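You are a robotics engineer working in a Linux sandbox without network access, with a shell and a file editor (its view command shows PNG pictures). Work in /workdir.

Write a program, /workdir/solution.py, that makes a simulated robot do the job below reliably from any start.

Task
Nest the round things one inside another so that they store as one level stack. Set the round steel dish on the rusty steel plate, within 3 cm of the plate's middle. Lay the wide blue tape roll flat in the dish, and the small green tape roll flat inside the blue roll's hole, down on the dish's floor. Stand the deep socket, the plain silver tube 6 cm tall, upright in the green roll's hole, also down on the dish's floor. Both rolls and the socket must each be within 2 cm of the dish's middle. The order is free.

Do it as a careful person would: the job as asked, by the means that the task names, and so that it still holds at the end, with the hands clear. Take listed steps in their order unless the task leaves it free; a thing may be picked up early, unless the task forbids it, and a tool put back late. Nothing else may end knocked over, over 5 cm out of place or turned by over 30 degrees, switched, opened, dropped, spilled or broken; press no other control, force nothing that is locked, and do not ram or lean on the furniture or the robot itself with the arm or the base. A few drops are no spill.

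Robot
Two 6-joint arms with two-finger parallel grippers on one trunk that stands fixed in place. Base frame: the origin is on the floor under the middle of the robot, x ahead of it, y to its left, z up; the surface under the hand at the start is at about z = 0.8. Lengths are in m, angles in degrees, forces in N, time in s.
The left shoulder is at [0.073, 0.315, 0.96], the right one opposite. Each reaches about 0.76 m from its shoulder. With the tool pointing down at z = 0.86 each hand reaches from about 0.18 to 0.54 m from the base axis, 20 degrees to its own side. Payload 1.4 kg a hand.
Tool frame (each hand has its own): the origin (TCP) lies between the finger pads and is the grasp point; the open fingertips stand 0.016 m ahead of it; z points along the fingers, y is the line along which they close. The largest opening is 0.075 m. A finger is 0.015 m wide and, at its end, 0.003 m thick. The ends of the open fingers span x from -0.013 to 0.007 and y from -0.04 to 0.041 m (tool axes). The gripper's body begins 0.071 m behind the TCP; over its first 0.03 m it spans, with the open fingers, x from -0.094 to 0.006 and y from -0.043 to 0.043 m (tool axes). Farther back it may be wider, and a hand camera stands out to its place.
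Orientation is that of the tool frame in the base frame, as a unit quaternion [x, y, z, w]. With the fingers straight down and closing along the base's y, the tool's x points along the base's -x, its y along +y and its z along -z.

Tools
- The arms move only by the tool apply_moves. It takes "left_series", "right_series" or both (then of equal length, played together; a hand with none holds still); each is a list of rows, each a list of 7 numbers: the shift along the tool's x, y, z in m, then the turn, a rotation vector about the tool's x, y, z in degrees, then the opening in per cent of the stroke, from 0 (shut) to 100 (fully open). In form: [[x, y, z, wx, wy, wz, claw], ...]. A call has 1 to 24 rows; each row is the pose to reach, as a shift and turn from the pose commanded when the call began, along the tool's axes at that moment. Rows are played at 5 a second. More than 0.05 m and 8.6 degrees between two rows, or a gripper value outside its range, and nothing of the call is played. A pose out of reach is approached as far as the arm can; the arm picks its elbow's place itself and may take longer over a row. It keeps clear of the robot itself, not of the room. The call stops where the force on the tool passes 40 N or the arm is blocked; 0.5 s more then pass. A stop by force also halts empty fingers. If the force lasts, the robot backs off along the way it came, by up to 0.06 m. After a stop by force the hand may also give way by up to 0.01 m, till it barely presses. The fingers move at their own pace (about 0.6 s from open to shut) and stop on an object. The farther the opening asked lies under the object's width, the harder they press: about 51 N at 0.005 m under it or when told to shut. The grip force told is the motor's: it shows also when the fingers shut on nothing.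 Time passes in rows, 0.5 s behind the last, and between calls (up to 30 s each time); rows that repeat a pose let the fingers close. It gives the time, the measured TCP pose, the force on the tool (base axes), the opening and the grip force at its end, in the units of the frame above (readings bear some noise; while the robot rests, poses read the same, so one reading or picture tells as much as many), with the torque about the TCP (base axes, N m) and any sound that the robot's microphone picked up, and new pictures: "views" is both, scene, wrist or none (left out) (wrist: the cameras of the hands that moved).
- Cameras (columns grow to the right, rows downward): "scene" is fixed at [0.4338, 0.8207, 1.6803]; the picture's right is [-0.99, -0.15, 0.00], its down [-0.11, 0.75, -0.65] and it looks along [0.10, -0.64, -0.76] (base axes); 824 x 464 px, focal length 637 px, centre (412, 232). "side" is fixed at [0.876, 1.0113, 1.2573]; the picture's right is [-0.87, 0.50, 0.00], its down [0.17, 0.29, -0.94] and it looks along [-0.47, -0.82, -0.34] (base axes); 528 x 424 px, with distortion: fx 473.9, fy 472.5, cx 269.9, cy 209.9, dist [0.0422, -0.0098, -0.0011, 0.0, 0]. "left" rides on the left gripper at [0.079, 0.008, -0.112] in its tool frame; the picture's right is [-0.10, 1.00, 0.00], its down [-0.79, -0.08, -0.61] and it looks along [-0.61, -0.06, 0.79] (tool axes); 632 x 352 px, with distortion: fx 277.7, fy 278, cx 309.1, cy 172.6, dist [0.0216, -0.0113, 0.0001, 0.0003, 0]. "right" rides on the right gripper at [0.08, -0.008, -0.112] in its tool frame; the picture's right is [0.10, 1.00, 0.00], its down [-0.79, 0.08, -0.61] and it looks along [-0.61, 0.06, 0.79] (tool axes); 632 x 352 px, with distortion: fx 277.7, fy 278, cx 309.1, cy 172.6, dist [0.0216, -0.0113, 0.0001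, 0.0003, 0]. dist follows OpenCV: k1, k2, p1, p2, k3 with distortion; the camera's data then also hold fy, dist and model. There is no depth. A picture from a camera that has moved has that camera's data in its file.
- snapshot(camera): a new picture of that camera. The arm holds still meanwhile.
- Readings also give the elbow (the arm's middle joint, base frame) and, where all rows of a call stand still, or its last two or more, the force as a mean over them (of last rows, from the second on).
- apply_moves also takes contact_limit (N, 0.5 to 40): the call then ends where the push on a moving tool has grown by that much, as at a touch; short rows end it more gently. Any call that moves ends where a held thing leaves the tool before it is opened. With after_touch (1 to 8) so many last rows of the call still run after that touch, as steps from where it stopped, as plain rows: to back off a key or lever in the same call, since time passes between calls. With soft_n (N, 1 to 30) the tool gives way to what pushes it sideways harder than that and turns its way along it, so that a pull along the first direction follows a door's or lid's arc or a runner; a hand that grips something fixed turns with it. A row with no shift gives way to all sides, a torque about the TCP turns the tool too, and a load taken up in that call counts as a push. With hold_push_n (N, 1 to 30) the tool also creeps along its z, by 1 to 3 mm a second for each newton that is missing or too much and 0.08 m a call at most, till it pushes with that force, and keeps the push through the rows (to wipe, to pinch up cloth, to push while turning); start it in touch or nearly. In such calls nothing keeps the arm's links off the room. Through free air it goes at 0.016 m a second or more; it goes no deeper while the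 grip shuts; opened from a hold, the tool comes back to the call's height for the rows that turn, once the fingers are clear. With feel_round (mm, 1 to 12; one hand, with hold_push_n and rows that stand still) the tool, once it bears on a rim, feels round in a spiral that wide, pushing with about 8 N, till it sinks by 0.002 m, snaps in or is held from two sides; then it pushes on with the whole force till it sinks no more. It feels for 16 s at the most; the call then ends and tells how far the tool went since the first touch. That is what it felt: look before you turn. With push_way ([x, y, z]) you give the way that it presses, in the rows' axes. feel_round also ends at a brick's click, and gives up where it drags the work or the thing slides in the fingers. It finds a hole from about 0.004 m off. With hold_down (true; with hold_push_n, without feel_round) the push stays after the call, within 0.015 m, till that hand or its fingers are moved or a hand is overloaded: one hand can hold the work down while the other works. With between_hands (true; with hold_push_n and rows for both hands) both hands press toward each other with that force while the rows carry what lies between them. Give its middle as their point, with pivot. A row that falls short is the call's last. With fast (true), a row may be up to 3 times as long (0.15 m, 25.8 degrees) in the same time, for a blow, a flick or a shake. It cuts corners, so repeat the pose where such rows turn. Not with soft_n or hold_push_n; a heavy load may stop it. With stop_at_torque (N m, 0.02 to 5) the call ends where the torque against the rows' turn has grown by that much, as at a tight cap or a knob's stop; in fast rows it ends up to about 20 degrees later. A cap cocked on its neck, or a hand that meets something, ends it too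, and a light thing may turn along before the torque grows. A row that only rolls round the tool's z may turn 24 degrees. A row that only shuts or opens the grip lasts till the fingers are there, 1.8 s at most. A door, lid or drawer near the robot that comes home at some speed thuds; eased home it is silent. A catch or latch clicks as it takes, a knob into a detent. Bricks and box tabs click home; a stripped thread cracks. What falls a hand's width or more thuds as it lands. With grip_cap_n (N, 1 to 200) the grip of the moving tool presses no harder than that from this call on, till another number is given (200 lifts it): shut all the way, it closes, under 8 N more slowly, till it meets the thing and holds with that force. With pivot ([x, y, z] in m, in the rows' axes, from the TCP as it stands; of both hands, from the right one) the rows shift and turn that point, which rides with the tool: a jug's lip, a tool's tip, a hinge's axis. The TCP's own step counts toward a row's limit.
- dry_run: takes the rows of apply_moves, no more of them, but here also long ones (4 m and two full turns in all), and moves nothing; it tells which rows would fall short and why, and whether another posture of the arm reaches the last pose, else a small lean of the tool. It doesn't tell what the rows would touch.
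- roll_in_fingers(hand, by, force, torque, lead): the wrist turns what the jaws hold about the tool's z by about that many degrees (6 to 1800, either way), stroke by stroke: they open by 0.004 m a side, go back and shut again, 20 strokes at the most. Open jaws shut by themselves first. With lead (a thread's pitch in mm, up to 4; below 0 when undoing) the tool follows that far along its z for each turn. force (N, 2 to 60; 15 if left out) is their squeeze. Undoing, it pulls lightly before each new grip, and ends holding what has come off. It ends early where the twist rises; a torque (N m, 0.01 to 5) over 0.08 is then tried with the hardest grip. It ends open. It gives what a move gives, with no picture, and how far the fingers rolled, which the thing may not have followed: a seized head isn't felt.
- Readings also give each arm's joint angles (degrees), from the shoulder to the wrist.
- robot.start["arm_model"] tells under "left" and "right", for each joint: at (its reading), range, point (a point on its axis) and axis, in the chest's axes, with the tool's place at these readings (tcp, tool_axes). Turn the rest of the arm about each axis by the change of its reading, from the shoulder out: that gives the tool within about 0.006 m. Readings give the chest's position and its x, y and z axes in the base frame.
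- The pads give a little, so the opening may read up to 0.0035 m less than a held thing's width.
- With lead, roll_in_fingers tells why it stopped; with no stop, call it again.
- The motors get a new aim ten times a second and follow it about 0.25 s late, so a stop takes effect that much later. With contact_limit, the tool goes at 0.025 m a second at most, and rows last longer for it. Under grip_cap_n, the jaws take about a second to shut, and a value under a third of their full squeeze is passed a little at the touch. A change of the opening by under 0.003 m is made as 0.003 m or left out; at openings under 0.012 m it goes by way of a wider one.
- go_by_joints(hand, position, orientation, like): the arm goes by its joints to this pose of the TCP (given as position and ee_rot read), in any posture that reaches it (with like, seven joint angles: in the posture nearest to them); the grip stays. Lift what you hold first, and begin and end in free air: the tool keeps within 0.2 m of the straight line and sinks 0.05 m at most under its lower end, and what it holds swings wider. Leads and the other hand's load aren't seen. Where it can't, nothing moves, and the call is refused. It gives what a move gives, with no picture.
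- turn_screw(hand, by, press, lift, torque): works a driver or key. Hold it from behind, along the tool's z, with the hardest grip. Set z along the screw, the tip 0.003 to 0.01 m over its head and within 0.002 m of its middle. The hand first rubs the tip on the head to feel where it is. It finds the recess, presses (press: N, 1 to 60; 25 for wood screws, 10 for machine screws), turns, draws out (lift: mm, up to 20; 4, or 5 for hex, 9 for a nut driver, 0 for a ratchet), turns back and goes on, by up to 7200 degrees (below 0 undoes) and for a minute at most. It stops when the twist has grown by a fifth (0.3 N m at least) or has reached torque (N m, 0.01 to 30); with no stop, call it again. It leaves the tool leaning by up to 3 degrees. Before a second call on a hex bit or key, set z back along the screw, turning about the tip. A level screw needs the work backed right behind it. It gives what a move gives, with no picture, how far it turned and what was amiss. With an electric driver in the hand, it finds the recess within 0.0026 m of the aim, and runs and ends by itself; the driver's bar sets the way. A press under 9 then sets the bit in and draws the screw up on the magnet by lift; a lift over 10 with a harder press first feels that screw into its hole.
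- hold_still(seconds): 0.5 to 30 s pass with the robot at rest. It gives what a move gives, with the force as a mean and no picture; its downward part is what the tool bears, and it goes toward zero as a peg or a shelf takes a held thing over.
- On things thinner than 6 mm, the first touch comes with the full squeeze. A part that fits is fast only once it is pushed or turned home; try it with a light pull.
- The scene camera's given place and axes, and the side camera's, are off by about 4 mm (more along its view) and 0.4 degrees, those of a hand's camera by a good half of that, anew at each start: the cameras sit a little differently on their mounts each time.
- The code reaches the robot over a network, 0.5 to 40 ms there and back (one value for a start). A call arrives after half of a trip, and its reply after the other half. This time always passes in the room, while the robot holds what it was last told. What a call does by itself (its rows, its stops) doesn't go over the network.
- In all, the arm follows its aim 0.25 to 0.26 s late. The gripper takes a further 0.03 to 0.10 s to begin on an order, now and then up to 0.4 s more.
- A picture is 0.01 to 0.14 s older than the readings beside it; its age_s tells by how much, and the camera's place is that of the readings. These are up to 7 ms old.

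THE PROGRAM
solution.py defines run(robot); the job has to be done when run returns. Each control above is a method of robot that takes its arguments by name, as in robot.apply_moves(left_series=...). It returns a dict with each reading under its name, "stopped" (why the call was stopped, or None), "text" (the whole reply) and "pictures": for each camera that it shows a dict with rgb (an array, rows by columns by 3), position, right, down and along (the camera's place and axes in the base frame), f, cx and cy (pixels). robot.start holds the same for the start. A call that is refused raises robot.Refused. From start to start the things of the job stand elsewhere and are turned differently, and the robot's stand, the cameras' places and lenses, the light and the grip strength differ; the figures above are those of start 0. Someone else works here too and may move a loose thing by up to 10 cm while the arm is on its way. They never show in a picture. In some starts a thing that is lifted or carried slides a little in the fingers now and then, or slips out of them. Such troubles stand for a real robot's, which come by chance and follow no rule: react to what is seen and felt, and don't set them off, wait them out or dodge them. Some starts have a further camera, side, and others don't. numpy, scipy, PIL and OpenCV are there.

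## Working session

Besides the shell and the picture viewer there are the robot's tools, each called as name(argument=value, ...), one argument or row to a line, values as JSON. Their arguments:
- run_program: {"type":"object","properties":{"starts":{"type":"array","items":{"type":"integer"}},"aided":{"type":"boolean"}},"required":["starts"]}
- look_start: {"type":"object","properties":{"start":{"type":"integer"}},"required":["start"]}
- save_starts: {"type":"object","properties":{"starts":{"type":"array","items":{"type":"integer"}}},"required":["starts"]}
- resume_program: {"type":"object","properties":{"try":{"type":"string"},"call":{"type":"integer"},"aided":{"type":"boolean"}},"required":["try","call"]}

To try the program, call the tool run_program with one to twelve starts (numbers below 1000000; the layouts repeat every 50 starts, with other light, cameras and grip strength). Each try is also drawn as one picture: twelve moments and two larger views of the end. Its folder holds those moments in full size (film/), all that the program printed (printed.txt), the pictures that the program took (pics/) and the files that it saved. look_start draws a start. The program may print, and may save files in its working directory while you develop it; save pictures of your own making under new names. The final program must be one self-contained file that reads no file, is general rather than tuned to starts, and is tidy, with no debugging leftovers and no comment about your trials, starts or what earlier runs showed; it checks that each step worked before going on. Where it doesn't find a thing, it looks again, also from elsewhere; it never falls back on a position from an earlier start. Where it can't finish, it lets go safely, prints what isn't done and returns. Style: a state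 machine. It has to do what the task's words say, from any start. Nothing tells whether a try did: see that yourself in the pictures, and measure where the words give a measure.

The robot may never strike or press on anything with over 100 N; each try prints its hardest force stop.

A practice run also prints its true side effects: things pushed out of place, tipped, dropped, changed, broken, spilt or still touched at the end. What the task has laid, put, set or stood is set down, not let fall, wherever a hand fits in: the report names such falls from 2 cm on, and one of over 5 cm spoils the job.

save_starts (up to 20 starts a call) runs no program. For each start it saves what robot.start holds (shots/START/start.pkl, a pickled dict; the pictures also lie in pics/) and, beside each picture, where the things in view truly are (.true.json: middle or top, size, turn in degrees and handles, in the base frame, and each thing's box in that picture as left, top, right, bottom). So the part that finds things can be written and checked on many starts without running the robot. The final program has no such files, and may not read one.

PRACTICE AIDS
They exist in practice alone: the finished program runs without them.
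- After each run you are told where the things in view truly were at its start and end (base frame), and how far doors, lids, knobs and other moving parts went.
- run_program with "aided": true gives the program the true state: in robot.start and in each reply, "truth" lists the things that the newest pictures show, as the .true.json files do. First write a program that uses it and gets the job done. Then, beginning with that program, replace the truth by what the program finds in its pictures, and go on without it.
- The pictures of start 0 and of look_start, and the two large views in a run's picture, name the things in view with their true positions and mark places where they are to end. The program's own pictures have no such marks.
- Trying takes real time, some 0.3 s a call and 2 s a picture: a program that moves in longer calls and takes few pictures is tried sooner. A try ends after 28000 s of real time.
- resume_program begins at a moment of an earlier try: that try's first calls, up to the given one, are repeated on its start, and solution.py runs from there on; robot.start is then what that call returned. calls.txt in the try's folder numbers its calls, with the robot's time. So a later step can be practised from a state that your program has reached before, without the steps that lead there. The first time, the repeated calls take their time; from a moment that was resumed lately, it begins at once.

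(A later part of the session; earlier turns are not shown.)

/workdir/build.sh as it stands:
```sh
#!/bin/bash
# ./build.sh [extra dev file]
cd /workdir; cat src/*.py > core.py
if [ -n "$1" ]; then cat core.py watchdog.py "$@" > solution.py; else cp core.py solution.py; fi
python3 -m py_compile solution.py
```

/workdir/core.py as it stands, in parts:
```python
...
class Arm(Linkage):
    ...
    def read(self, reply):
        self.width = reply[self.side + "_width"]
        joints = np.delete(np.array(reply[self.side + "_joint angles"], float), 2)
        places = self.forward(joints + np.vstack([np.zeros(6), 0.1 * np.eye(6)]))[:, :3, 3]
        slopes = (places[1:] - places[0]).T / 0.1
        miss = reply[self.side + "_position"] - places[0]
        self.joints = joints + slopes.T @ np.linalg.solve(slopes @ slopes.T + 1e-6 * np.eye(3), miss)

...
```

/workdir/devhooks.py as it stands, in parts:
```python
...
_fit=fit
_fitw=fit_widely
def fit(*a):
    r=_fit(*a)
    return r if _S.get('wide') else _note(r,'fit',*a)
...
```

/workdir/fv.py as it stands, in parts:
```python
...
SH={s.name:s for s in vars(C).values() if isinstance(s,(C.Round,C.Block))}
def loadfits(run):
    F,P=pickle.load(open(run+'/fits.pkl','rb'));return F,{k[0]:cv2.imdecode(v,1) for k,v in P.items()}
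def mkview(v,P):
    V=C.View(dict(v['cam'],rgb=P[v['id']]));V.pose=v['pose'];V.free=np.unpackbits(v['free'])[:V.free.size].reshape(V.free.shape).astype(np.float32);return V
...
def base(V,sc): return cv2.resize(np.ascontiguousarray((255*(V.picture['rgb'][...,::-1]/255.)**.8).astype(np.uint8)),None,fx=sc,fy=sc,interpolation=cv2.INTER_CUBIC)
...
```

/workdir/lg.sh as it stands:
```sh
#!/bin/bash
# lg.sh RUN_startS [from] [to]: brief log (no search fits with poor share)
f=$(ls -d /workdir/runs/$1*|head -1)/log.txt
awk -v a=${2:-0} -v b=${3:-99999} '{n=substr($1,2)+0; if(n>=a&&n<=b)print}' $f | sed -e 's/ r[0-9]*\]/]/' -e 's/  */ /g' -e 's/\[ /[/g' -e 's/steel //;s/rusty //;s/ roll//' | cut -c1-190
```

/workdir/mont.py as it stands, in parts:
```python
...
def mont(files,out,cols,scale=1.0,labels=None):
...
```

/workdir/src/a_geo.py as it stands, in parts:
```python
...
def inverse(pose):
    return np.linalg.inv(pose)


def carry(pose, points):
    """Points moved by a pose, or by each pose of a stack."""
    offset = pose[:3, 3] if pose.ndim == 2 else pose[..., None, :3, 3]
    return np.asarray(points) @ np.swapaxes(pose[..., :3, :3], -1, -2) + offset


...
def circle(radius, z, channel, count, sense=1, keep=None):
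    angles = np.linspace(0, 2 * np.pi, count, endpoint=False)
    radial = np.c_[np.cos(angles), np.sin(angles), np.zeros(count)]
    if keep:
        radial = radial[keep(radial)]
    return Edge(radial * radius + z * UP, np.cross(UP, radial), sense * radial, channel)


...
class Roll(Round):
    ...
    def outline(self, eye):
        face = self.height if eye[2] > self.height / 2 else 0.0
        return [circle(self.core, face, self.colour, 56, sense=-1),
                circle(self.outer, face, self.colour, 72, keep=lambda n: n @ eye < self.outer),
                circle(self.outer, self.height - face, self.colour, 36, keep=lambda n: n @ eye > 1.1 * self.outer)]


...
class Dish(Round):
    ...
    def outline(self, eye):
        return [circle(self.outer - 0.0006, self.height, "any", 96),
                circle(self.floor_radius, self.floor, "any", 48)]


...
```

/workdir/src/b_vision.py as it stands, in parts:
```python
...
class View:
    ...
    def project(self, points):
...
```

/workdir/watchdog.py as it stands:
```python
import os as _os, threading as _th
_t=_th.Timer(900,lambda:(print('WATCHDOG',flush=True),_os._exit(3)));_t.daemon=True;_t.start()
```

run_program(
  starts=[1,10],
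  aided=true,
)

```text
start 1: the program ran to its end; ended at 101 s after 54 calls; force stops 0; side effects: parts dish is still touched; picture: runs/010_start1/film.png
truly, at the start (base frame, m): steel parts dish middle [0.423, 0.243, 0.821], turned -42.0 degrees; steel plate middle [0.439, -0.015, 0.806], turned -94.0 degrees; masking tape middle [0.469, -0.205, 0.812], turned -26.0 degrees; insulating tape middle [0.621, 0.205, 0.809], turned -112.0 degrees; deep socket middle [0.718, 0.065, 0.994], turned -90.0 degrees; drift punch middle [0.675, -0.178, 0.976], turned -70.0 degrees; red pail middle [0.674, -0.45, 0.98], turned -90.0 degrees; ball bearing race middle [0.66, -0.118, 0.97], turned -90.0 degrees; rusty 11 mm combination wrench middle [0.718, -0.195, 0.968], turned -2.0 degrees; 9 mm combination wrench middle [0.713, -0.165, 0.968], turned -10.0 degrees; spark plug box middle [0.757, -0.179, 0.986], turned -60.0 degrees; rusty 11 mm combination wrench middle [0.653, 0.002, 0.968], turned -88.0 degrees; steel case lid middle [0.717, -0.068, 0.961], turned to -0.0 degrees (shut 0.0, open 100.0); 3/8 in combination wrench middle [0.67, 0.001, 0.975], turned -76.0 degrees; 10 mm combination wrench middle [0.685, 0.011, 0.968], turned -94.0 degrees
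truly, at the end (base frame, m): steel parts dish middle [0.42, 0.248, 0.859], turned -42.0 degrees; steel plate middle [0.439, -0.015, 0.806], turned -94.0 degrees; masking tape middle [0.537, -0.217, 0.812], turned -25.0 degrees; insulating tape middle [0.621, 0.205, 0.809], turned -112.0 degrees; deep socket middle [0.718, 0.065, 0.994], turned -90.0 degrees; rusty 11 mm combination wrench middle [0.653, 0.002, 0.968], turned -88.0 degrees; red pail middle [0.674, -0.45, 0.98], turned -90.0 degrees; 3/8 in combination wrench middle [0.67, 0.001, 0.975], turned -76.0 degrees; 10 mm combination wrench middle [0.685, 0.011, 0.968], turned -94.0 degrees
truly, parts that move: steel case lid turns from 0 (shut) to 100 (open) degrees: -0 at the start, -0 to -0 on the way, -0 at the end
Traceback (most recent call last):
  File "solution.py", line 1580, in run
    try: _run(_Robot(robot))
         ~~~~^^^^^^^^^^^^^^^
  File "solution.py", line 1506, in run
    Job(robot).run()
    ~~~~~~~~~~~~~~^^
  File "solution.py", line 1127, in run
    state = getattr(self, state.name.lower())()
  File "solution.py", line 1537, in g
    r=f(s,*a,**k)
  File "solution.py", line 1403, in grasp
    if not self.inspect(arm.view()):
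           ~~~~~~~~~~~~^^^^^^^^^^^^
  File "solution.py", line 1208, in inspect
    found = fit_widely(thing, pose, view, self.scene.standing(thing), spread, carry(arm.tool, PAD))
  File "solution.py", line 1561, in fit_widely
    _S['wide']=1;r=_fitw(*a);_S['wide']=0
                   ~~~~~^^^^
  File "solution.py", line 480, in fit_widely
    best = fit(shape, guess, view, solids, spread, about=about)
TypeError: fit() got an unexpected keyword argument 'about'

start 10: the program ran to its end; ended at 97 s after 47 calls; force stops 0; side effects: parts dish is still touched; picture: runs/010_start10/film.png
truly, at the start (base frame, m): steel parts dish middle [0.399, 0.377, 0.821], turned -23.0 degrees; steel plate middle [0.314, 0.025, 0.806], turned -173.0 degrees; masking tape middle [0.285, -0.183, 0.812], turned 102.0 degrees; insulating tape middle [0.699, 0.309, 0.809], turned -104.0 degrees; deep socket middle [0.618, 0.115, 0.994], turned -90.0 degrees; drift punch middle [0.575, -0.128, 0.976], turned -70.0 degrees; ball bearing race middle [0.56, -0.068, 0.97], turned -90.0 degrees; rusty 11 mm combination wrench middle [0.618, -0.145, 0.968], turned -2.0 degrees; red pail middle [0.574, -0.4, 0.98], turned -90.0 degrees; 9 mm combination wrench middle [0.613, -0.115, 0.968], turned -10.0 degrees; spark plug box middle [0.657, -0.129, 0.986], turned -60.0 degrees; rusty 11 mm combination wrench middle [0.553, 0.052, 0.968], turned -88.0 degrees; 10 mm combination wrench middle [0.585, 0.061, 0.968], turned -94.0 degrees; 3/8 in combination wrench middle [0.57, 0.051, 0.975], turned -76.0 degrees; steel case lid middle [0.617, -0.018, 0.961], turned to -0.0 degrees (shut 0.0, open 100.0); rivet tin middle [0.62, 0.05, 0.982], turned -82.0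 degrees
truly, at the end (base frame, m): steel parts dish middle [0.392, 0.383, 0.861], turned -23.0 degrees; steel plate middle [0.314, 0.025, 0.806], turned -173.0 degrees; masking tape middle [0.285, -0.183, 0.812], turned 102.0 degrees; insulating tape middle [0.699, 0.309, 0.809], turned -104.0 degrees; deep socket middle [0.618, 0.115, 0.994], turned -90.0 degrees; pail handle middle [0.528, -0.531, 1.023], turned to -0.0 degrees (shut 0.0, open 237.0); red pail middle [0.574, -0.4, 0.98], turned -90.0 degrees; perforated steel strip middle [0.652, -0.441, 1.027], turned -92.0 degrees; drift punch middle [0.575, -0.128, 0.976], turned -70.0 degrees; rusty 11 mm combination wrench middle [0.553, 0.052, 0.968], turned -88.0 degrees; flat file middle [0.684, -0.366, 0.998], turned -92.0 degrees; oily plank middle [0.72, 0.64, 0.82], turned -91.0 degrees; rusty 11 mm combination wrench middle [0.618, -0.145, 0.968], turned -2.0 degrees; 10 mm combination wrench middle [0.585, 0.061, 0.968], turned -94.0 degrees; 3/8 in combination wrench middle [0.57, 0.051, 0.975], turned -76.0 degrees
truly, parts that move: steel case lid turns from 0 (shut) to 100 (open) degrees: -0 at the start, -0 to -0 on the way, -0 at the end; pail handle turns from 0 (shut) to 237 (open) degrees: -0 at the start, -0 to -0 on the way, -0 at the end
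Traceback (most recent call last):
  File "solution.py", line 1580, in run
    try: _run(_Robot(robot))
         ~~~~^^^^^^^^^^^^^^^
  File "solution.py", line 1506, in run
    Job(robot).run()
    ~~~~~~~~~~~~~~^^
  File "solution.py", line 1127, in run
    state = getattr(self, state.name.lower())()
  File "solution.py", line 1537, in g
    r=f(s,*a,**k)
  File "solution.py", line 1403, in grasp
    if not self.inspect(arm.view()):
           ~~~~~~~~~~~~^^^^^^^^^^^^
  File "solution.py", line 1208, in inspect
    found = fit_widely(thing, pose, view, self.scene.standing(thing), spread, carry(arm.tool, PAD))
  File "solution.py", line 1561, in fit_widely
    _S['wide']=1;r=_fitw(*a);_S['wide']=0
                   ~~~~~^^^^
  File "solution.py", line 480, in fit_widely
    best = fit(shape, guess, view, solids, spread, about=about)
TypeError: fit() got an unexpected keyword argument 'about'
```

```bash
cd /workdir && python3 - <<'E'
s=open('devhooks.py').read()
s=s.replace("def fit(*a):\n    r=_fit(*a)","def fit(*a,**k):\n    r=_fit(*a,**k)")
open('devhooks.py','w').write(s)
E
./build.sh devhooks.py; for s in 1 10; do ./lg.sh 010_start$s/ | grep -v "share 0.[0-6]" | grep -v travel; done
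```

```text
awk: fatal: cannot open file `/workdir/runs/010_start1/calls.txt/log.txt' for reading: Not a directory
awk: fatal: cannot open file `/workdir/runs/010_start10/calls.txt/log.txt' for reading: Not a directory
```

run_program(
  starts=[1,10],
  aided=true,
)

```text
start 1: the program ran to its end; ended at 568 s after 375 calls; force stops 0; side effects: spark socket is still touched; picture: runs/011_start1/film.png
truly, at the start (base frame, m): steel parts dish middle [0.423, 0.243, 0.821], turned -42.0 degrees; steel plate middle [0.439, -0.015, 0.806], turned -94.0 degrees; masking tape middle [0.469, -0.205, 0.812], turned -26.0 degrees; insulating tape middle [0.621, 0.205, 0.809], turned -112.0 degrees; deep socket middle [0.718, 0.065, 0.994], turned -90.0 degrees; drift punch middle [0.675, -0.178, 0.976], turned -70.0 degrees; red pail middle [0.674, -0.45, 0.98], turned -90.0 degrees; ball bearing race middle [0.66, -0.118, 0.97], turned -90.0 degrees; rusty 11 mm combination wrench middle [0.718, -0.195, 0.968], turned -2.0 degrees; 9 mm combination wrench middle [0.713, -0.165, 0.968], turned -10.0 degrees; spark plug box middle [0.757, -0.179, 0.986], turned -60.0 degrees; rusty 11 mm combination wrench middle [0.653, 0.002, 0.968], turned -88.0 degrees; steel case lid middle [0.717, -0.068, 0.961], turned to -0.0 degrees (shut 0.0, open 100.0); 3/8 in combination wrench middle [0.67, 0.001, 0.975], turned -76.0 degrees; 10 mm combination wrench middle [0.685, 0.011, 0.968], turned -94.0 degrees
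truly, at the end (base frame, m): steel parts dish middle [0.425, -0.094, 0.833], turned -84.0 degrees; steel plate middle [0.439, -0.015, 0.806], turned -94.0 degrees; masking tape middle [0.424, -0.098, 0.838], turned -14.0 degrees; insulating tape middle [0.425, -0.106, 0.835], turned -160.0 degrees; deep socket middle [0.489, 0.151, 0.83], turned -87.0 degrees; rusty 11 mm combination wrench middle [0.653, 0.002, 0.968], turned -88.0 degrees; 3/8 in combination wrench middle [0.67, 0.001, 0.975], turned -76.0 degrees; 10 mm combination wrench middle [0.683, 0.012, 0.968], turned -92.0 degrees; rivet tin middle [0.72, 0.0, 0.982], turned -82.0 degrees; steel case lid middle [0.717, -0.068, 0.961], turned to -0.0 degrees (shut 0.0, open 100.0); ball bearing race middle [0.66, -0.118, 0.97], turned -90.0 degrees; orange lot tag middle [0.763, -0.071, 1.015], its own corners [[0.772, -0.033, 1.067], [0.725, -0.089, 0.966], [0.754, -0.11, 0.964], [0.803, -0.051, 1.063]], 72% lying open; drift punch middle [0.675, -0.178, 0.976], turned -70.0 degrees; tied cable coil middle [0.8, -0.015, 1.048], turned -81.0 degrees; 9 mm combination wrench middle [0.713, -0.165, 0.968], turned -10.0 degrees; low cardboard box middle [0.825, -0.068, 0.904], turned -90.0 degrees
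truly, parts that move: steel case lid turns from 0 (shut) to 100 (open) degrees: -0 at the start, -0 to -0 on the way, -0 at the end; pail handle turns from 0 (shut) to 237 (open) degrees: -0 at the start, -0 to -0 on the way, -0 at the end
grasp: the socket is not seen in the fingers
place: the socket cannot be set down as it is held
place: the socket does not go down level
place: the socket does not go down level
place: the socket does not go down level
place: the socket does not go down level
place: the socket does not go down level
place: the socket does not go down level
place: the socket does not go down level
place: the socket does not go down level
place: the socket does not go down level
place: the socket does not go down level
place: the socket does not go down level
place: the socket does not go down level
place: the socket does not go down level
place: the socket does not go down level
place: the socket does not go down level
place: the socket does not go down level
Not in place: socket

start 10: the program ran to its end; ended at 371 s after 204 calls; force stops 0; side effects: none; picture: runs/011_start10/film.png
truly, at the start (base frame, m): steel parts dish middle [0.399, 0.377, 0.821], turned -23.0 degrees; steel plate middle [0.314, 0.025, 0.806], turned -173.0 degrees; masking tape middle [0.285, -0.183, 0.812], turned 102.0 degrees; insulating tape middle [0.699, 0.309, 0.809], turned -104.0 degrees; deep socket middle [0.618, 0.115, 0.994], turned -90.0 degrees; drift punch middle [0.575, -0.128, 0.976], turned -70.0 degrees; ball bearing race middle [0.56, -0.068, 0.97], turned -90.0 degrees; rusty 11 mm combination wrench middle [0.618, -0.145, 0.968], turned -2.0 degrees; red pail middle [0.574, -0.4, 0.98], turned -90.0 degrees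; 9 mm combination wrench middle [0.613, -0.115, 0.968], turned -10.0 degrees; spark plug box middle [0.657, -0.129, 0.986], turned -60.0 degrees; rusty 11 mm combination wrench middle [0.553, 0.052, 0.968], turned -88.0 degrees; 10 mm combination wrench middle [0.585, 0.061, 0.968], turned -94.0 degrees; 3/8 in combination wrench middle [0.57, 0.051, 0.975], turned -76.0 degrees; steel case lid middle [0.617, -0.018, 0.961], turned to -0.0 degrees (shut 0.0, open 100.0); rivet tin middle [0.62, 0.05, 0.982], turned -82.0 degrees
truly, at the end (base frame, m): steel parts dish middle [0.314, 0.025, 0.833], turned -80.0 degrees; steel plate middle [0.314, 0.025, 0.806], turned -173.0 degrees; masking tape middle [0.314, 0.024, 0.838], turned 118.0 degrees; insulating tape middle [0.314, 0.026, 0.835], turned -150.0 degrees; deep socket middle [0.312, 0.027, 0.856], turned -113.0 degrees; pail handle middle [0.528, -0.531, 1.023], turned to -0.0 degrees (shut 0.0, open 237.0); red pail middle [0.574, -0.4, 0.98], turned -90.0 degrees; perforated steel strip middle [0.652, -0.441, 1.027], turned -92.0 degrees; drift punch middle [0.575, -0.128, 0.976], turned -70.0 degrees; flat file middle [0.684, -0.366, 0.998], turned -92.0 degrees; rusty 11 mm combination wrench middle [0.618, -0.145, 0.968], turned -2.0 degrees
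truly, parts that move: steel case lid turns from 0 (shut) to 100 (open) degrees: -0 at the start, -0 to -0 on the way, -0 at the end; pail handle turns from 0 (shut) to 237 (open) degrees: -0 at the start, -0 to -0 on the way, -0 at the end
All four things are nested on the plate.
```

View /workdir/runs/011_start1/film.png

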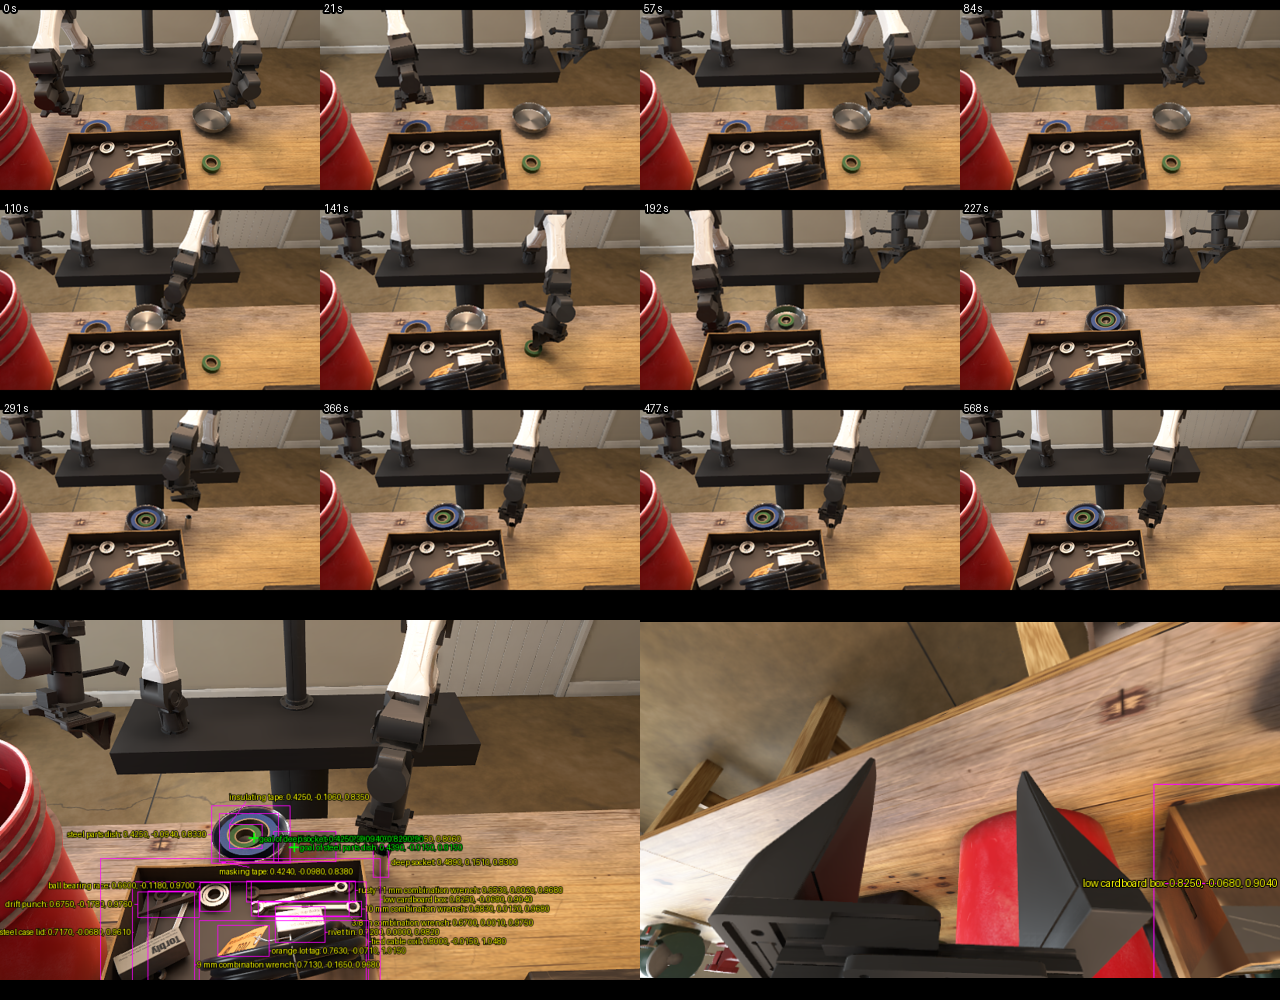

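```bash
cd /workdir && sed -i 's#f=$(ls -d /workdir/runs/$1\*|head -1)/log.txt#f=/workdir/runs/$1/log.txt#' lg.sh && ./lg.sh 011_start1 0 200 | grep -E "==|cal |plan|!!|STOP|nested|wide|seat|fit (dish|plate|socket)" | grep -v "fit.*share 0.[0-4]" | sed -e 's/moved \[[^]]*\]//' | cut -c1-130
```

```text
[0 t0] == SURVEY 
[7 t10] fit dish [5] at [427.3 239.7 800.3] slope 0.7 share 0.98 shown 0.87  TRUE err [4.5 -3.3 0.3] 0
[7 t10] fit plate [5] at [444.5 -18.3 800.6] slope 0.1 share 1.00 shown 0.60  TRUE err [5.5 -3.3 0.6] 0
[7 t10] fit plate [5] at [472.1 -50.3 800.1] slope 0.0 share 0.86 shown 0.46  TRUE err [33.1 -35.3 0.1] 0
[21 t42] cal right views 7 bias [-0. -0.2 0. 4.7 0.6 2.1] mount [-1.4 -2.5 -3.2] edge 338
[36 t77] cal left views 6 bias [0. -0.1 0.2 1.1 -1.4 2.2] mount [2.3 -3.6 0. ] edge 338
[36 t77] furniture {'cardboard box': array([828., -69.]), 'plank': array([818., 781.]), 'red pail': array([664., -448.])}
[36 t77] == CHOOSE 
[36 t77] == PLAN dish
[38 t80] fit plate [38] at [435.2 -15.9 801.1] slope 0.4 share 1.00 shown 0.92  TRUE err [-3.8 -0.9 1.1] 0
[40 t84] fit dish [40] at [421.9 245.4 800.5] slope 0.8 share 0.99 shown 0.94  TRUE err [-0.9 2.4 0.5] 0
[40 t84] plan left cost 2.4 tilt 19 spot None q [-8.9 14.5 123. 26.7 80.3 21.7]
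[40 t84] == GRASP dish
[42 t86] fit dish [42] at [420.5 246.2 800.3] slope 0.7 share 0.91 shown 0.67  TRUE err [-2.3 3.4 0.3] 0
[52 t99] wide dish [52] at [420.8 254.6 839.7] slope 3.9 share 0.83 shown 0.58  TRUE err [1. 0.2 -0.3] 4
[52 t99] == PLACE dish
[55 t105] wide dish [55] at [434.6 -14. 854.9] slope 1.5 share 0.92 shown 0.58  TRUE err [-0.9 -0.2 1.9] 2
[55 t105] fit plate [55] at [438.7 -15.6 801.1] slope 0.4 share 1.00 shown 0.27  TRUE err [-0.3 -0.6 1.1] 0
[58 t108] wide dish [58] at [440.3 -14.1 842.1] slope 0.1 share 0.90 shown 0.58  TRUE err [-1.7 0.8 2.1] 1
[58 t108] fit plate [58] at [438.7 -15.7 801.1] slope 0.4 share 1.00 shown 0.27  TRUE err [-0.3 -0.6 1.1] 0
[64 t115] wide dish [64] at [438.4 -14.7 813.4] slope 0.3 share 0.86 shown 0.58  TRUE err [-1.6 0.4 1.4] 0
[67 t120] == CHECK dish
[69 t122] fit dish [69] at [435.7 -15.1 813.7] slope 0.7 share 0.97 shown 0.88  TRUE err [-4.2 0.1 1.7] 0
[69 t122] fit dish [69] at [435.7 -15.1 813.7] slope 0.8 share 0.97 shown 0.88  TRUE err [-4.2 0.1 1.7] 0
[69 t122] fit plate [69] at [436.3 -16. 801.9] slope 0.6 share 1.00 shown 0.29  TRUE err [-2.7 -1. 1.9] 0
[69 t122] nested ['dish']
[69 t122] == CHOOSE dish
[69 t122] == PLAN green
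[71 t125] == DRAG green
[83 t142] == CHOOSE green
[83 t142] == PLAN green
[85 t146] plan left cost 6.2 tilt 10 spot None q [9.2 58.8 52.5 57.6 91.9 1.8]
[85 t146] == GRASP green
[93 t155] wide green [93] at [555.6 225.5 844.1] slope 0.3 share 0.98 shown 0.84  TRUE err [-1.3 -0.5 -0.4] 0
[93 t155] == PLACE green
[95 t160] wide green [95] at [433.6 -15.4 867.5] slope 0.9 share 0.89 shown 0.84  TRUE err [-3.5 -1.3 1. ] 1
[95 t160] fit dish [95] at [436.5 -16. 813.7] slope 1.1 share 0.98 shown 0.58  TRUE err [-3.3 -0.7 1.7] 0
[95 t160] fit plate [95] at [436.3 -16.5 801.9] slope 0.6 share 0.55 shown 0.10  TRUE err [-2.7 -1.5 1.9] 0
[97 t162] wide green [97] at [436.3 -15.6 856.1] slope 0.4 share 0.98 shown 0.84  TRUE err [-2.7 -0.7 1.6] 1
[97 t162] fit dish [97] at [436.9 -15.4 813.5] slope 0.6 share 0.92 shown 0.62  TRUE err [-3. -0.3 1.5] 0
[97 t162] fit plate [97] at [436.3 -15.4 801.9] slope 0.6 share 0.55 shown 0.10  TRUE err [-2.6 -0.3 1.9] 0
[101 t166] wide green [101] at [437.9 -16.4 827.9] slope 0.5 share 0.85 shown 0.84  TRUE err [-3.2 -1.3 1.4] 1
[104 t172] == CHECK green
[106 t175] fit dish [106] at [438. -13.5 814. ] slope 0.7 share 0.95 shown 0.91  TRUE err [-1.7 1.6 2. ] 0
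[106 t175] fit dish [106] at [438. -13.4 814.2] slope 0.7 share 0.95 shown 0.91  TRUE err [-1.8 1.6 2.2] 0
[106 t175] seat green [106] at [438.1 -13.5 828. ] slope 0.8 share 0.91 shown 1.00  TRUE err [-2.7 1.5 2.5] 0
[106 t175] fit plate [106] at [436. -13.7 802.1] slope 0.8 share 1.00 shown 0.33  TRUE err [-3. 1.4 2.1] 0
[106 t175] nested ['dish', 'green']
[106 t175] == CHOOSE green
[106 t175] == PLAN blue
[110 t186] plan right cost 2.8 tilt 10 spot None q [7.2 32.3 96.8 35.8 90.8 4.9]
[110 t186] == GRASP blue
[117 t194] wide blue [117] at [469.4 -208.9 842.5] slope 0.5 share 0.99 shown 0.67  TRUE err [1.5 -0.9 1. ] 1
[117 t194] == PLACE blue
[119 t199] wide blue [119] at [437.4 -18.1 869.3] slope 2.6 share 0.99 shown 0.70  TRUE err [1.9 2.2 0.8] 3
[119 t199] fit dish [119] at [441.7 -12.7 813. ] slope 0.9 share 0.87 shown 0.49  TRUE err [1.9 2. 1. ] 0
[119 t199] seat green [119] at [442.4 -12.3 827. ] slope 0.9 share 1.00 shown 0.47  TRUE err [1.5 2.6 1.5] 0
[119 t199] fit plate [119] at [439.6 -12. 802.1] slope 0.8 share 1.00 shown 0.18  TRUE err [0.6 3.1 2.1] 0
[121 t200] wide blue [121] at [441.6 -15.1 854.3] slope 0.1 share 1.00 shown 0.70  TRUE err [1.7 1.9 1.8] 0
[121 t200] fit dish [121] at [442. -12.6 813.1] slope 1.2 share 0.90 shown 0.48  TRUE err [2.2 2. 1.1] 0
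[121 t200] seat green [121] at [443.1 -12.1 827.2] slope 1.1 share 1.00 shown 0.56  TRUE err [2.1 2.7 1.7] 0
[121 t200] fit plate [121] at [440.1 -12.3 802.1] slope 0.8 share 0.95 shown 0.17  TRUE err [1.2 2.7 2.1] 0
[133 t214] wide blue [133] at [445.7 -13.4 826.7] slope 0.6 share 0.89 shown 0.69  TRUE err [2.6 1.6 0.2] 0
[136 t219] == CHECK blue
[138 t221] fit dish [138] at [441.6 -11.8 813.6] slope 1.2 share 0.98 shown 0.75  TRUE err [1.6 2.8 1.6] 0
[138 t221] fit dish [138] at [441.7 -11.7 813.6] slope 1.2 share 0.98 shown 0.74  TRUE err [1.7 2.8 1.6] 0
[138 t221] seat green [138] at [442.5 -11.4 827.5] slope 1.1 share 0.99 shown 0.88  TRUE err [1.5 3.4 2. ] 0
[138 t221] seat blue [138] at [445. -12.2 827.5] slope 0.9 share 0.97 shown 1.00  TRUE err [2. 2.6 2. ] 0
[138 t221] fit plate [138] at [439.6 -11.9 802.3] slope 0.7 share 1.00 shown 0.21  TRUE err [0.6 3.2 2.3] 0
[138 t221] nested ['dish', 'green', 'blue roll']
[138 t221] == CHOOSE blue
[138 t221] == PLAN socket
[142 t227] fit socket [141] at [468.3 -16.5 800. ] slope 0.1 share 0.78 shown 0.55  TRUE err [-249.7 -81.5 -164. ] 0
[142 t227] fit socket [141] at [722.5 63.8 963.9] slope 0.0 share 1.00 shown 0.55  TRUE err [4.5 -1.2 -0.1] 0
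[142 t227] fit socket [141] at [706. -112.3 964.1] slope 0.0 share 0.70 shown 0.55  TRUE err [-12. -177.3 0.1] 0
[142 t227] fit socket [141] at [479.4 -16.1 812. ] slope 0.1 share 0.67 shown 0.60  TRUE err [-238.6 -81.1 -152. ] 0
[142 t227] fit socket [141] at [495. -18.9 827.5] slope 0.0 share 0.63 shown 0.71  TRUE err [-223. -83.9 -136.5] 0
[145 t238] fit socket [145] at [714.1 63.6 963.4] slope 0.0 share 0.78 shown 0.56  TRUE err [-3.9 -1.4 -0.6] 0
[145 t238] plan left cost 7.0 tilt 70 spot [440.5 150. ] q [20.6 51. 46.5 10.9 91.9 -2. ]
[145 t238] == GRASP socket
[159 t262] wide socket [159] at [692.4 66.2 1020.2] slope 2.0 share 0.95 shown 0.70  TRUE err [-2.7 -0.8 0.2] 3
[159 t262] == PLACE socket
[162 t269] wide socket [162] at [438.3 151. 844.8] slope 0.6 share 0.94 shown 0.71  TRUE err [-3.4 0.9 1.8] 1
[164 t270] wide socket [164] at [440.7 150.2 823.6] slope 1.0 share 0.98 shown 0.65  TRUE err [-2.8 1.5 0.6] 1
[167 t274] wide socket [167] at [443.8 147.5 800. ] slope 1.5 share 0.80 shown 0.64  TRUE err [-3.8 1. -0. ] 1
[170 t280] == CHECK socket
[172 t285] fit socket [172] at [445.3 148.9 799.6] slope 0.7 share 0.71 shown 1.00  TRUE err [-1. 1.1 -0.4] 0
[172 t285] fit socket [172] at [445.3 149. 798.8] slope 0.2 share 0.72 shown 1.00  TRUE err [-0.6 0.9 -1.2] 0
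[172 t285] fit socket [172] at [504.7 -7.6 800. ] slope 0.0 share 0.50 shown 0.24  TRUE err [58.7 -155.6 -0. ] 0
[172 t285] fit socket [172] at [477.4 27.9 827.6] slope 0.0 share 0.54 shown 0.32  TRUE err [31.4 -120.1 27.6] 0
[172 t285] wide socket [172] at [446.1 148.7 796.6] slope 0.9 share 0.75 shown 1.00  TRUE err [0.5 0.5 -3.4] 0
[174 t291] fit socket [174] at [444.9 146.3 800.5] slope 1.0 share 0.84 shown 1.00  TRUE err [-1.5 -1.3 0.5] 0
[174 t291] nested ['dish', 'green', 'blue roll']
[174 t291] == CHOOSE socket
[174 t291] == PLAN socket
[174 t291] plan left cost 2.0 tilt 20 spot None q [22.8 26. 103.5 28.3 91.8 0.3]
[174 t291] == GRASP socket
[176 t295] fit socket [176] at [445.3 149. 800.2] slope 0.4 share 0.69 shown 1.00  TRUE err [-0.6 1.2 0.2] 0
[176 t295] fit socket [176] at [445.6 148.9 799.4] slope 0.5 share 0.71 shown 1.00  TRUE err [-0.1 0.9 -0.6] 0
[176 t295] fit socket [176] at [463.9 -58.3 800.3] slope 0.1 share 0.75 shown 0.52  TRUE err [17.9 -206.2 0.3] 0
[176 t295] fit socket [176] at [449.2 -30.9 812. ] slope 0.0 share 0.66 shown 0.64  TRUE err [3.2 -178.9 12. ] 0
[176 t295] fit socket [176] at [431.6 6.6 827.3] slope 0.1 share 0.53 shown 0.75  TRUE err [-14.3 -141.4 27.3] 0
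[176 t295] wide socket [176] at [451. 145.5 787.9] slope 7.3 share 0.61 shown 1.00  TRUE err [8.2 -4.5 -12.4] 0
[176 t295] == CHOOSE socket
[176 t295] == PLAN socket
[178 t299] fit socket [178] at [445.1 149.1 799.8] slope 0.4 share 0.72 shown 1.00  TRUE err [-1.1 1.3 -0.2] 0
[178 t299] fit socket [178] at [445.3 149.1 798.9] slope 0.2 share 0.72 shown 1.00  TRUE err [-0.6 1.1 -1.1] 0
[178 t299] fit socket [178] at [503.7 -4.5 800. ] slope 0.0 share 0.73 shown 0.26  TRUE err [57.7 -152.5 -0. ] 0
[178 t299] fit socket [178] at [491.9 10.2 812. ] slope 0.0 share 0.55 shown 0.28  TRUE err [45.9 -137.8 12. ] 0
[178 t299] fit socket [178] at [476.7 29.2 827.5] slope 0.2 share 0.59 shown 0.34  TRUE err [30.8 -118.8 27.5] 0
[178 t299] wide socket [178] at [446.2 148.9 796.7] slope 0.8 share 0.76 shown 1.00  TRUE err [0.6 0.6 -3.3] 0
[180 t305] fit socket [180] at [444.7 146.4 800.5] slope 0.6 share 0.83 shown 1.00  TRUE err [-1.6 -1.5 0.5] 0
[180 t305] plan left cost 2.0 tilt 20 spot None q [22.8 26.3 103.1 28.8 90.7 -4. ]
[180 t305] == GRASP socket
[182 t310] fit socket [182] at [445.4 148.9 800. ] slope 0.2 share 0.66 shown 1.00  TRUE err [-0.5 1. -0. ] 0
[182 t310] fit socket [182] at [445.6 148.8 799.4] slope 0.4 share 0.69 shown 1.00  TRUE err [-0.2 0.7 -0.6] 0
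[182 t310] fit socket [182] at [464.4 -59. 800.2] slope 0.1 share 0.70 shown 0.52  TRUE err [18.5 -206.9 0.2] 0
[182 t310] fit socket [182] at [449.9 -30.3 812. ] slope 0.0 share 0.61 shown 0.64  TRUE err [3.9 -178.3 12. ] 0
[182 t310] fit socket [182] at [433.6 6.1 827.4] slope 0.2 share 0.55 shown 0.75  TRUE err [-12.3 -141.8 27.4] 0
[182 t310] wide socket [182] at [451.1 145.5 787.4] slope 7.6 share 0.55 shown 1.00  TRUE err [8.1 -5.1 -12.9] 0
[182 t310] == CHOOSE socket
[182 t310] == PLAN socket
[184 t313] fit socket [184] at [445. 149.2 799.5] slope 0.2 share 0.76 shown 1.00  TRUE err [-1. 1.3 -0.5] 0
[184 t313] plan left cost 2.0 tilt 20 spot None q [22.3 26.6 102.8 29.3 90.4 -4.5]
[184 t313] == GRASP socket
[186 t315] fit socket [186] at [445.2 146.9 799.3] slope 0.4 share 0.70 shown 1.00  TRUE err [-0.6 -1.2 -0.7] 0
[186 t315] fit socket [186] at [445.1 147. 799.3] slope 0.5 share 0.69 shown 1.00  TRUE err [-0.7 -1.1 -0.7] 0
[186 t315] fit socket [186] at [460.4 -61. 800.2] slope 0.1 share 0.73 shown 0.52  TRUE err [14.4 -209. 0.2] 0
[186 t315] fit socket [186] at [448.3 -31.2 811.8] slope 0.1 share 0.66 shown 0.64  TRUE err [2.4 -179.2 11.8] 0
[186 t315] fit socket [186] at [430.3 8.2 828. ] slope 0.0 share 0.53 shown 0.75  TRUE err [-15.7 -139.8 28. ] 0
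[186 t315] wide socket [186] at [450.5 143.1 787.2] slope 8.0 share 0.63 shown 1.00  TRUE err [7.6 -7.7 -13.1] 0
[186 t315] == CHOOSE socket
[186 t315] == PLAN socket
[188 t318] fit socket [188] at [445.2 148.7 798.7] slope 0.2 share 0.73 shown 1.00  TRUE err [-0.7 0.6 -1.3] 0
[188 t318] fit socket [188] at [445.1 148.8 798.9] slope 0.3 share 0.73 shown 1.00  TRUE err [-0.8 0.7 -1.1] 0
[188 t318] wide socket [188] at [446.7 148.3 795.2] slope 1.2 share 0.67 shown 1.00  TRUE err [1.2 -0.1 -4.8] 0
[190 t325] fit socket [190] at [444.8 145.8 799.3] slope 0.3 share 0.86 shown 1.00  TRUE err [-1.3 -2.3 -0.7] 0
[190 t325] plan left cost 2.1 tilt 20 spot None q [23. 26.8 102.4 29.3 91. -3.8]
[190 t325] == GRASP socket
[192 t329] fit socket [192] at [445.8 148.9 799.1] slope 0.5 share 0.76 shown 1.00  TRUE err [0. 0.7 -0.9] 0
[199 t338] wide socket [199] at [450.3 147.4 845.3] slope 4.6 share 0.39 shown 0.56  TRUE err [-0.9 0.4 17.2] 2
[199 t338] !! grasp: the socket is not seen in the fingers
[199 t338] == RECOVER socket
```

```bash
cd /workdir && cat > br.sh <<'E'
#!/bin/bash
# br.sh RUN from to [pattern]: very brief log
./lg.sh $1 ${2:-0} ${3:-9999} | grep -E "${4:-==|plan|!!|STOP|nested|wide|grip}" | sed -e 's/moved \[[^]]*\]//;s/ t[0-9]*\]/]/;s/TRUE err/E/;s/share /s/;s/shown /v/;s/slope /sl/;s/  */ /g' | cut -c1-130
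E
chmod +x br.sh; ./br.sh 011_start1 192 245 "==|plan|!!|STOP|nested|wide|grip|settled|fit dish|seat"; python3 fv.py 011_start1 145,159,172,176,199,201 1.1
```

```text
[194] settled [441.4 150.8 868.2] err [-1.1 0.2 -0.6 -0.2 -0.1 0.3]
[195] settled [441.4 150.8 845.7] err [-0.1 0.7 -2. -0. 0. -0.1]
[196] grip 0.0 width 0.0226
[198] settled [441.4 150.8 890.7] err [2.4 -1. 3.1 -0.3 -0.7 0.1]
[199] wide socket [199] at [450.3 147.4 845.3] sl4.6 s0.39 v0.56 E [-0.9 0.4 17.2] 2
[199] !! grasp: the socket is not seen in the fingers
[199] == RECOVER socket
[200] grip 0.0 width 0.0226
[201] == PLACE socket
[206] settled [438.5 -8. 919.1] err [-2.5 0.7 1.3 0.2 0.4 -0.4]
[207] wide socket [207] at [433.8 -4.5 868. ] sl7.6 s0.58 v0.60 E [-3.4 2.8 14.7] 1
[207] fit dish [207] at [444.7 -11.4 815. ] sl1.2 s0.29 v0.46 E [19.6 82.1 3. ] 2
[210] fit dish [210] at [438.1 -12.6 813.8] sl1.2 s0.27 v0.66 E [13.1 81. 1.8] 0
[210] fit dish [210] at [443. -118.1 799.5] sl0.5 s0.79 v0.19 E [18.1 -24.2 -12.5] 0
[210] fit dish [210] at [437.8 -103.7 800.3] sl0.3 s0.72 v0.17 E [12.7 -9.6 -11.7] 0
[210] fit dish [210] at [424.5 -98.8 812.2] sl0.3 s0.92 v0.27 E [-0.5 -4.7 0.2] 0
[210] fit dish [210] at [388. -98.6 811.9] sl0.1 s0.46 v0.42 E [-37. -4.5 -0.1] 0
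[212] == PLACE socket
[212] !! place: the socket cannot be set down as it is held
[212] == RECOVER socket
[213] grip 0.0 width 0.0223
[214] == PLACE socket
[216] settled [485.6 151.8 891.6] err [0.1 1.3 -0.7 0.2 0. -0.3]
[217] wide socket [217] at [491.2 152. 844.3] sl1.7 s0.44 v0.54 E [0.6 0.4 21.2] 2
[218] settled [485.6 151.8 874.6] err [-0.5 2.7 -2.2 0.3 0. 0.1]
[219] wide socket [219] at [489.9 153.6 822.3] sl2.3 s0.38 v0.56 E [-1.3 1.6 17.2] 2
[220] settled [485.6 151.8 851.6] err [-1.3 -0.2 14.7 0.2 0. -0.1]
[222] wide socket [222] at [489.3 152.6 814.9] sl2.5 s0.35 v0.57 E [-0.6 -0.1 14.8] 0
[222] !! place: the socket does not go down level
[222] == RECOVER socket
[223] grip 0.0 width 0.0223
[224] == PLACE socket
[225] settled [485.6 151.8 891.6] err [-1.5 1.7 -2.9 0. 0.6 0.2]
[226] wide socket [226] at [488.3 151.7 836.4] sl2.7 s0.38 v0.63 E [0.2 0.4 15.4] 2
[227] settled [485.6 151.8 874.6] err [-1.9 0.3 -3.5 0.2 0.8 -0. ]
[228] wide socket [228] at [489.5 150.9 822.1] sl4.1 s0.37 v0.54 E [0.4 -0.8 18. ] 2
[229] settled [485.6 151.8 851.6] err [-1.4 -0.2 14.7 0.2 0.2 0. ]
[231] wide socket [231] at [485.3 153.2 815.2] sl4.8 s0.38 v0.57 E [-0.4 0.2 15.1] 1
[231] !! place: the socket does not go down level
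[231] == RECOVER socket
[232] grip 0.0 width 0.0223
[233] == PLACE socket
[234] settled [485.6 151.8 891.6] err [-0.4 1.5 -0.7 0.2 0.2 0.2]
[235] wide socket [235] at [489.3 152.3 845.2] sl1.7 s0.40 v0.54 E [1.7 -0.4 22.2] 2
[236] settled [485.6 151.8 874.6] err [-0.9 1.5 -4.7 0.3 0.4 0.2]
[237] wide socket [237] at [485.4 153.6 820.9] sl5.5 s0.38 v0.56 E [0. 0.6 17.7] 2
[242] settled [485.6 151.8 851.6] err [-1.6 0.6 12.6 -0.3 -0.7 0.1]
[244] wide socket [244] at [490.8 150.2 813. ] sl3.0 s0.34 v0.56 E [-0.7 -0.5 13. ] 1
[244] !! place: the socket does not go down level
[244] == RECOVER socket
[245] grip 0.0 width 0.0223
```

View /workdir/v/a.png

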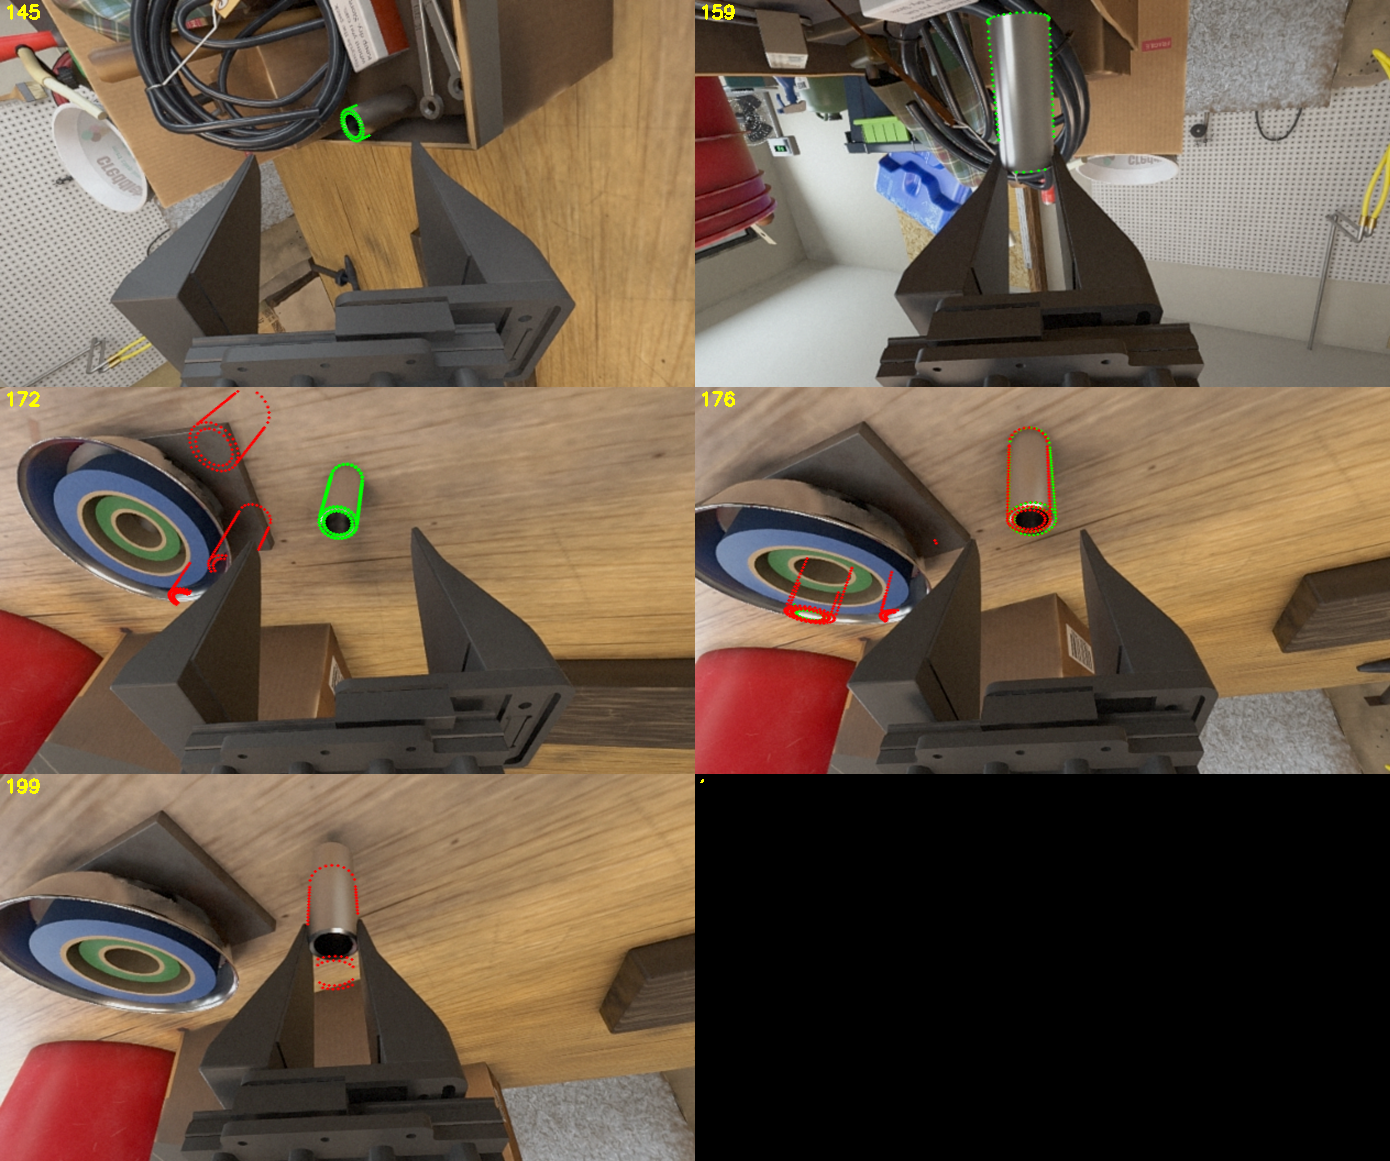

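```bash
cd /workdir && cat > zs.py <<'E'
from fv import *
items=[a.split(':') for a in sys.argv[2:]];name=sys.argv[1];ims=[];cache={}
for run,ids in items:
    F,P=loadfits('runs/'+run)
    for i in map(int,ids.split(',')):
        fs=[f for f in F if f['views'][0]['id']==i and name in f['name']]
        t=fs[0]['truth'];f=max(fs,key=lambda f:f['share']-(np.linalg.norm(f['pose'][:2,3]-t['centre'][:2])>.03 if t else 0))
        V=mkview(f['views'][0],P);sh=SH[f['name']];c=V.project(C.carry(f['pose'],[0,0,sh.height/2])[None])[0]
        sc=3;im=base(V,sc)
        for e in sh.outline(C.carry(C.inverse(f['pose']),V.eye)):
            if len(e.points):
                for u in V.project(C.carry(f['pose'],e.points[::3])): cv2.circle(im,tuple((((u+.5)*sc-.5)*16).astype(int)),12,(0,255,0),-1,cv2.LINE_AA,4)
        im=cv2.getRectSubPix(im,(270,420),tuple(c*sc));cv2.putText(im,'%d %.2f'%(i,f['share']),(4,18),0,.6,(0,255,255),2);ims.append(im)
mont(ims,'v/a.png',5)
E
./br.sh 011_start10 0 999 "socket \[.*share (0.[6-9]|1)|plan |!!" | tail -22; python3 zs.py socket 011_start1:145,159,172,174,176,199,207
```

```text
[145] fit socket [144] at [615.9 111.6 963.9] sl0.0 s0.81 v0.55 E [-2.1 -3.4 -0.1] 0
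[145] fit socket [144] at [324.5 45.2 812. ] sl0.0 s0.68 v0.65 E [-293.5 -69.8 -152. ] 0
[145] fit socket [144] at [331. 54.4 826. ] sl0.0 s0.63 v0.72 E [-287. -60.6 -138. ] 0
[148] fit socket [148] at [620.2 117.3 963.6] sl0.1 s0.98 v0.56 E [2.2 2.3 -0.4] 0
[148] plan left cost 4.3 tilt 62 spot [538.5 250. ] q [17.8 26.3 80.4 10.8 89.5 4.5]
[156] wide socket [156] at [598.3 117.7 1024. ] sl1.2 s1.00 v0.65 E [1.9 2.4 1. ] 1
[159] wide socket [159] at [540.5 249.3 841.7] sl0.9 s0.95 v0.68 E [1.1 0.5 -0.3] 1
[161] wide socket [161] at [537.4 250.8 827.1] sl0.7 s0.94 v0.68 E [0.8 0.7 -0.9] 0
[164] wide socket [164] at [542.3 250.8 798.5] sl0.7 s0.87 v0.69 E [0.9 0.6 -1.5] 1
[170] fit socket [170] at [543.1 251.9 797.8] sl0.4 s0.70 v1.00 E [0.9 1.9 -2.2] 0
[170] fit socket [170] at [542.6 252.2 798.6] sl0.3 s0.69 v1.00 E [0.5 2.3 -1.4] 0
[170] wide socket [170] at [571.7 236.4 801.5] sl28.4 s0.86 v1.00 E [17.5 -6. -2.1] 0
[170] plan left cost 2.1 tilt 15 spot None q [-0.3 31.5 104.6 3.4 72.5 5.3]
[173] fit socket [173] at [542.8 252.1 798.1] sl0.4 s0.83 v0.90 E [1. 2. -1.9] 0
[173] plan left cost 1.9 tilt 15 spot None q [4.5 47.5 67.3 50.3 87.1 2.6]
[175] fit socket [175] at [542.2 250.2 797.1] sl0.4 s0.84 v1.00 E [0.4 0. -2.9] 0
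[184] wide socket [184] at [542.9 251.2 843.2] sl1.4 s0.79 v0.50 E [0.7 2. -1.8] 0
[187] wide socket [187] at [315. 28.1 868.2] sl1.3 s0.89 v0.53 E [2.4 -4.7 3.2] 2
[189] wide socket [189] at [316.1 19.6 856.7] sl0.4 s0.92 v0.51 E [2.1 -5.2 2.7] 1
[197] wide socket [197] at [313.1 22.8 829.3] sl0.9 s0.84 v0.33 E [2.4 -4.6 3.3] 1
[202] seat socket [202] at [313. 22.5 830.2] sl1.0 s0.90 v0.83 E [1.4 -4.3 4.2] 0
[204] !! All four things are nested on the plate.
```

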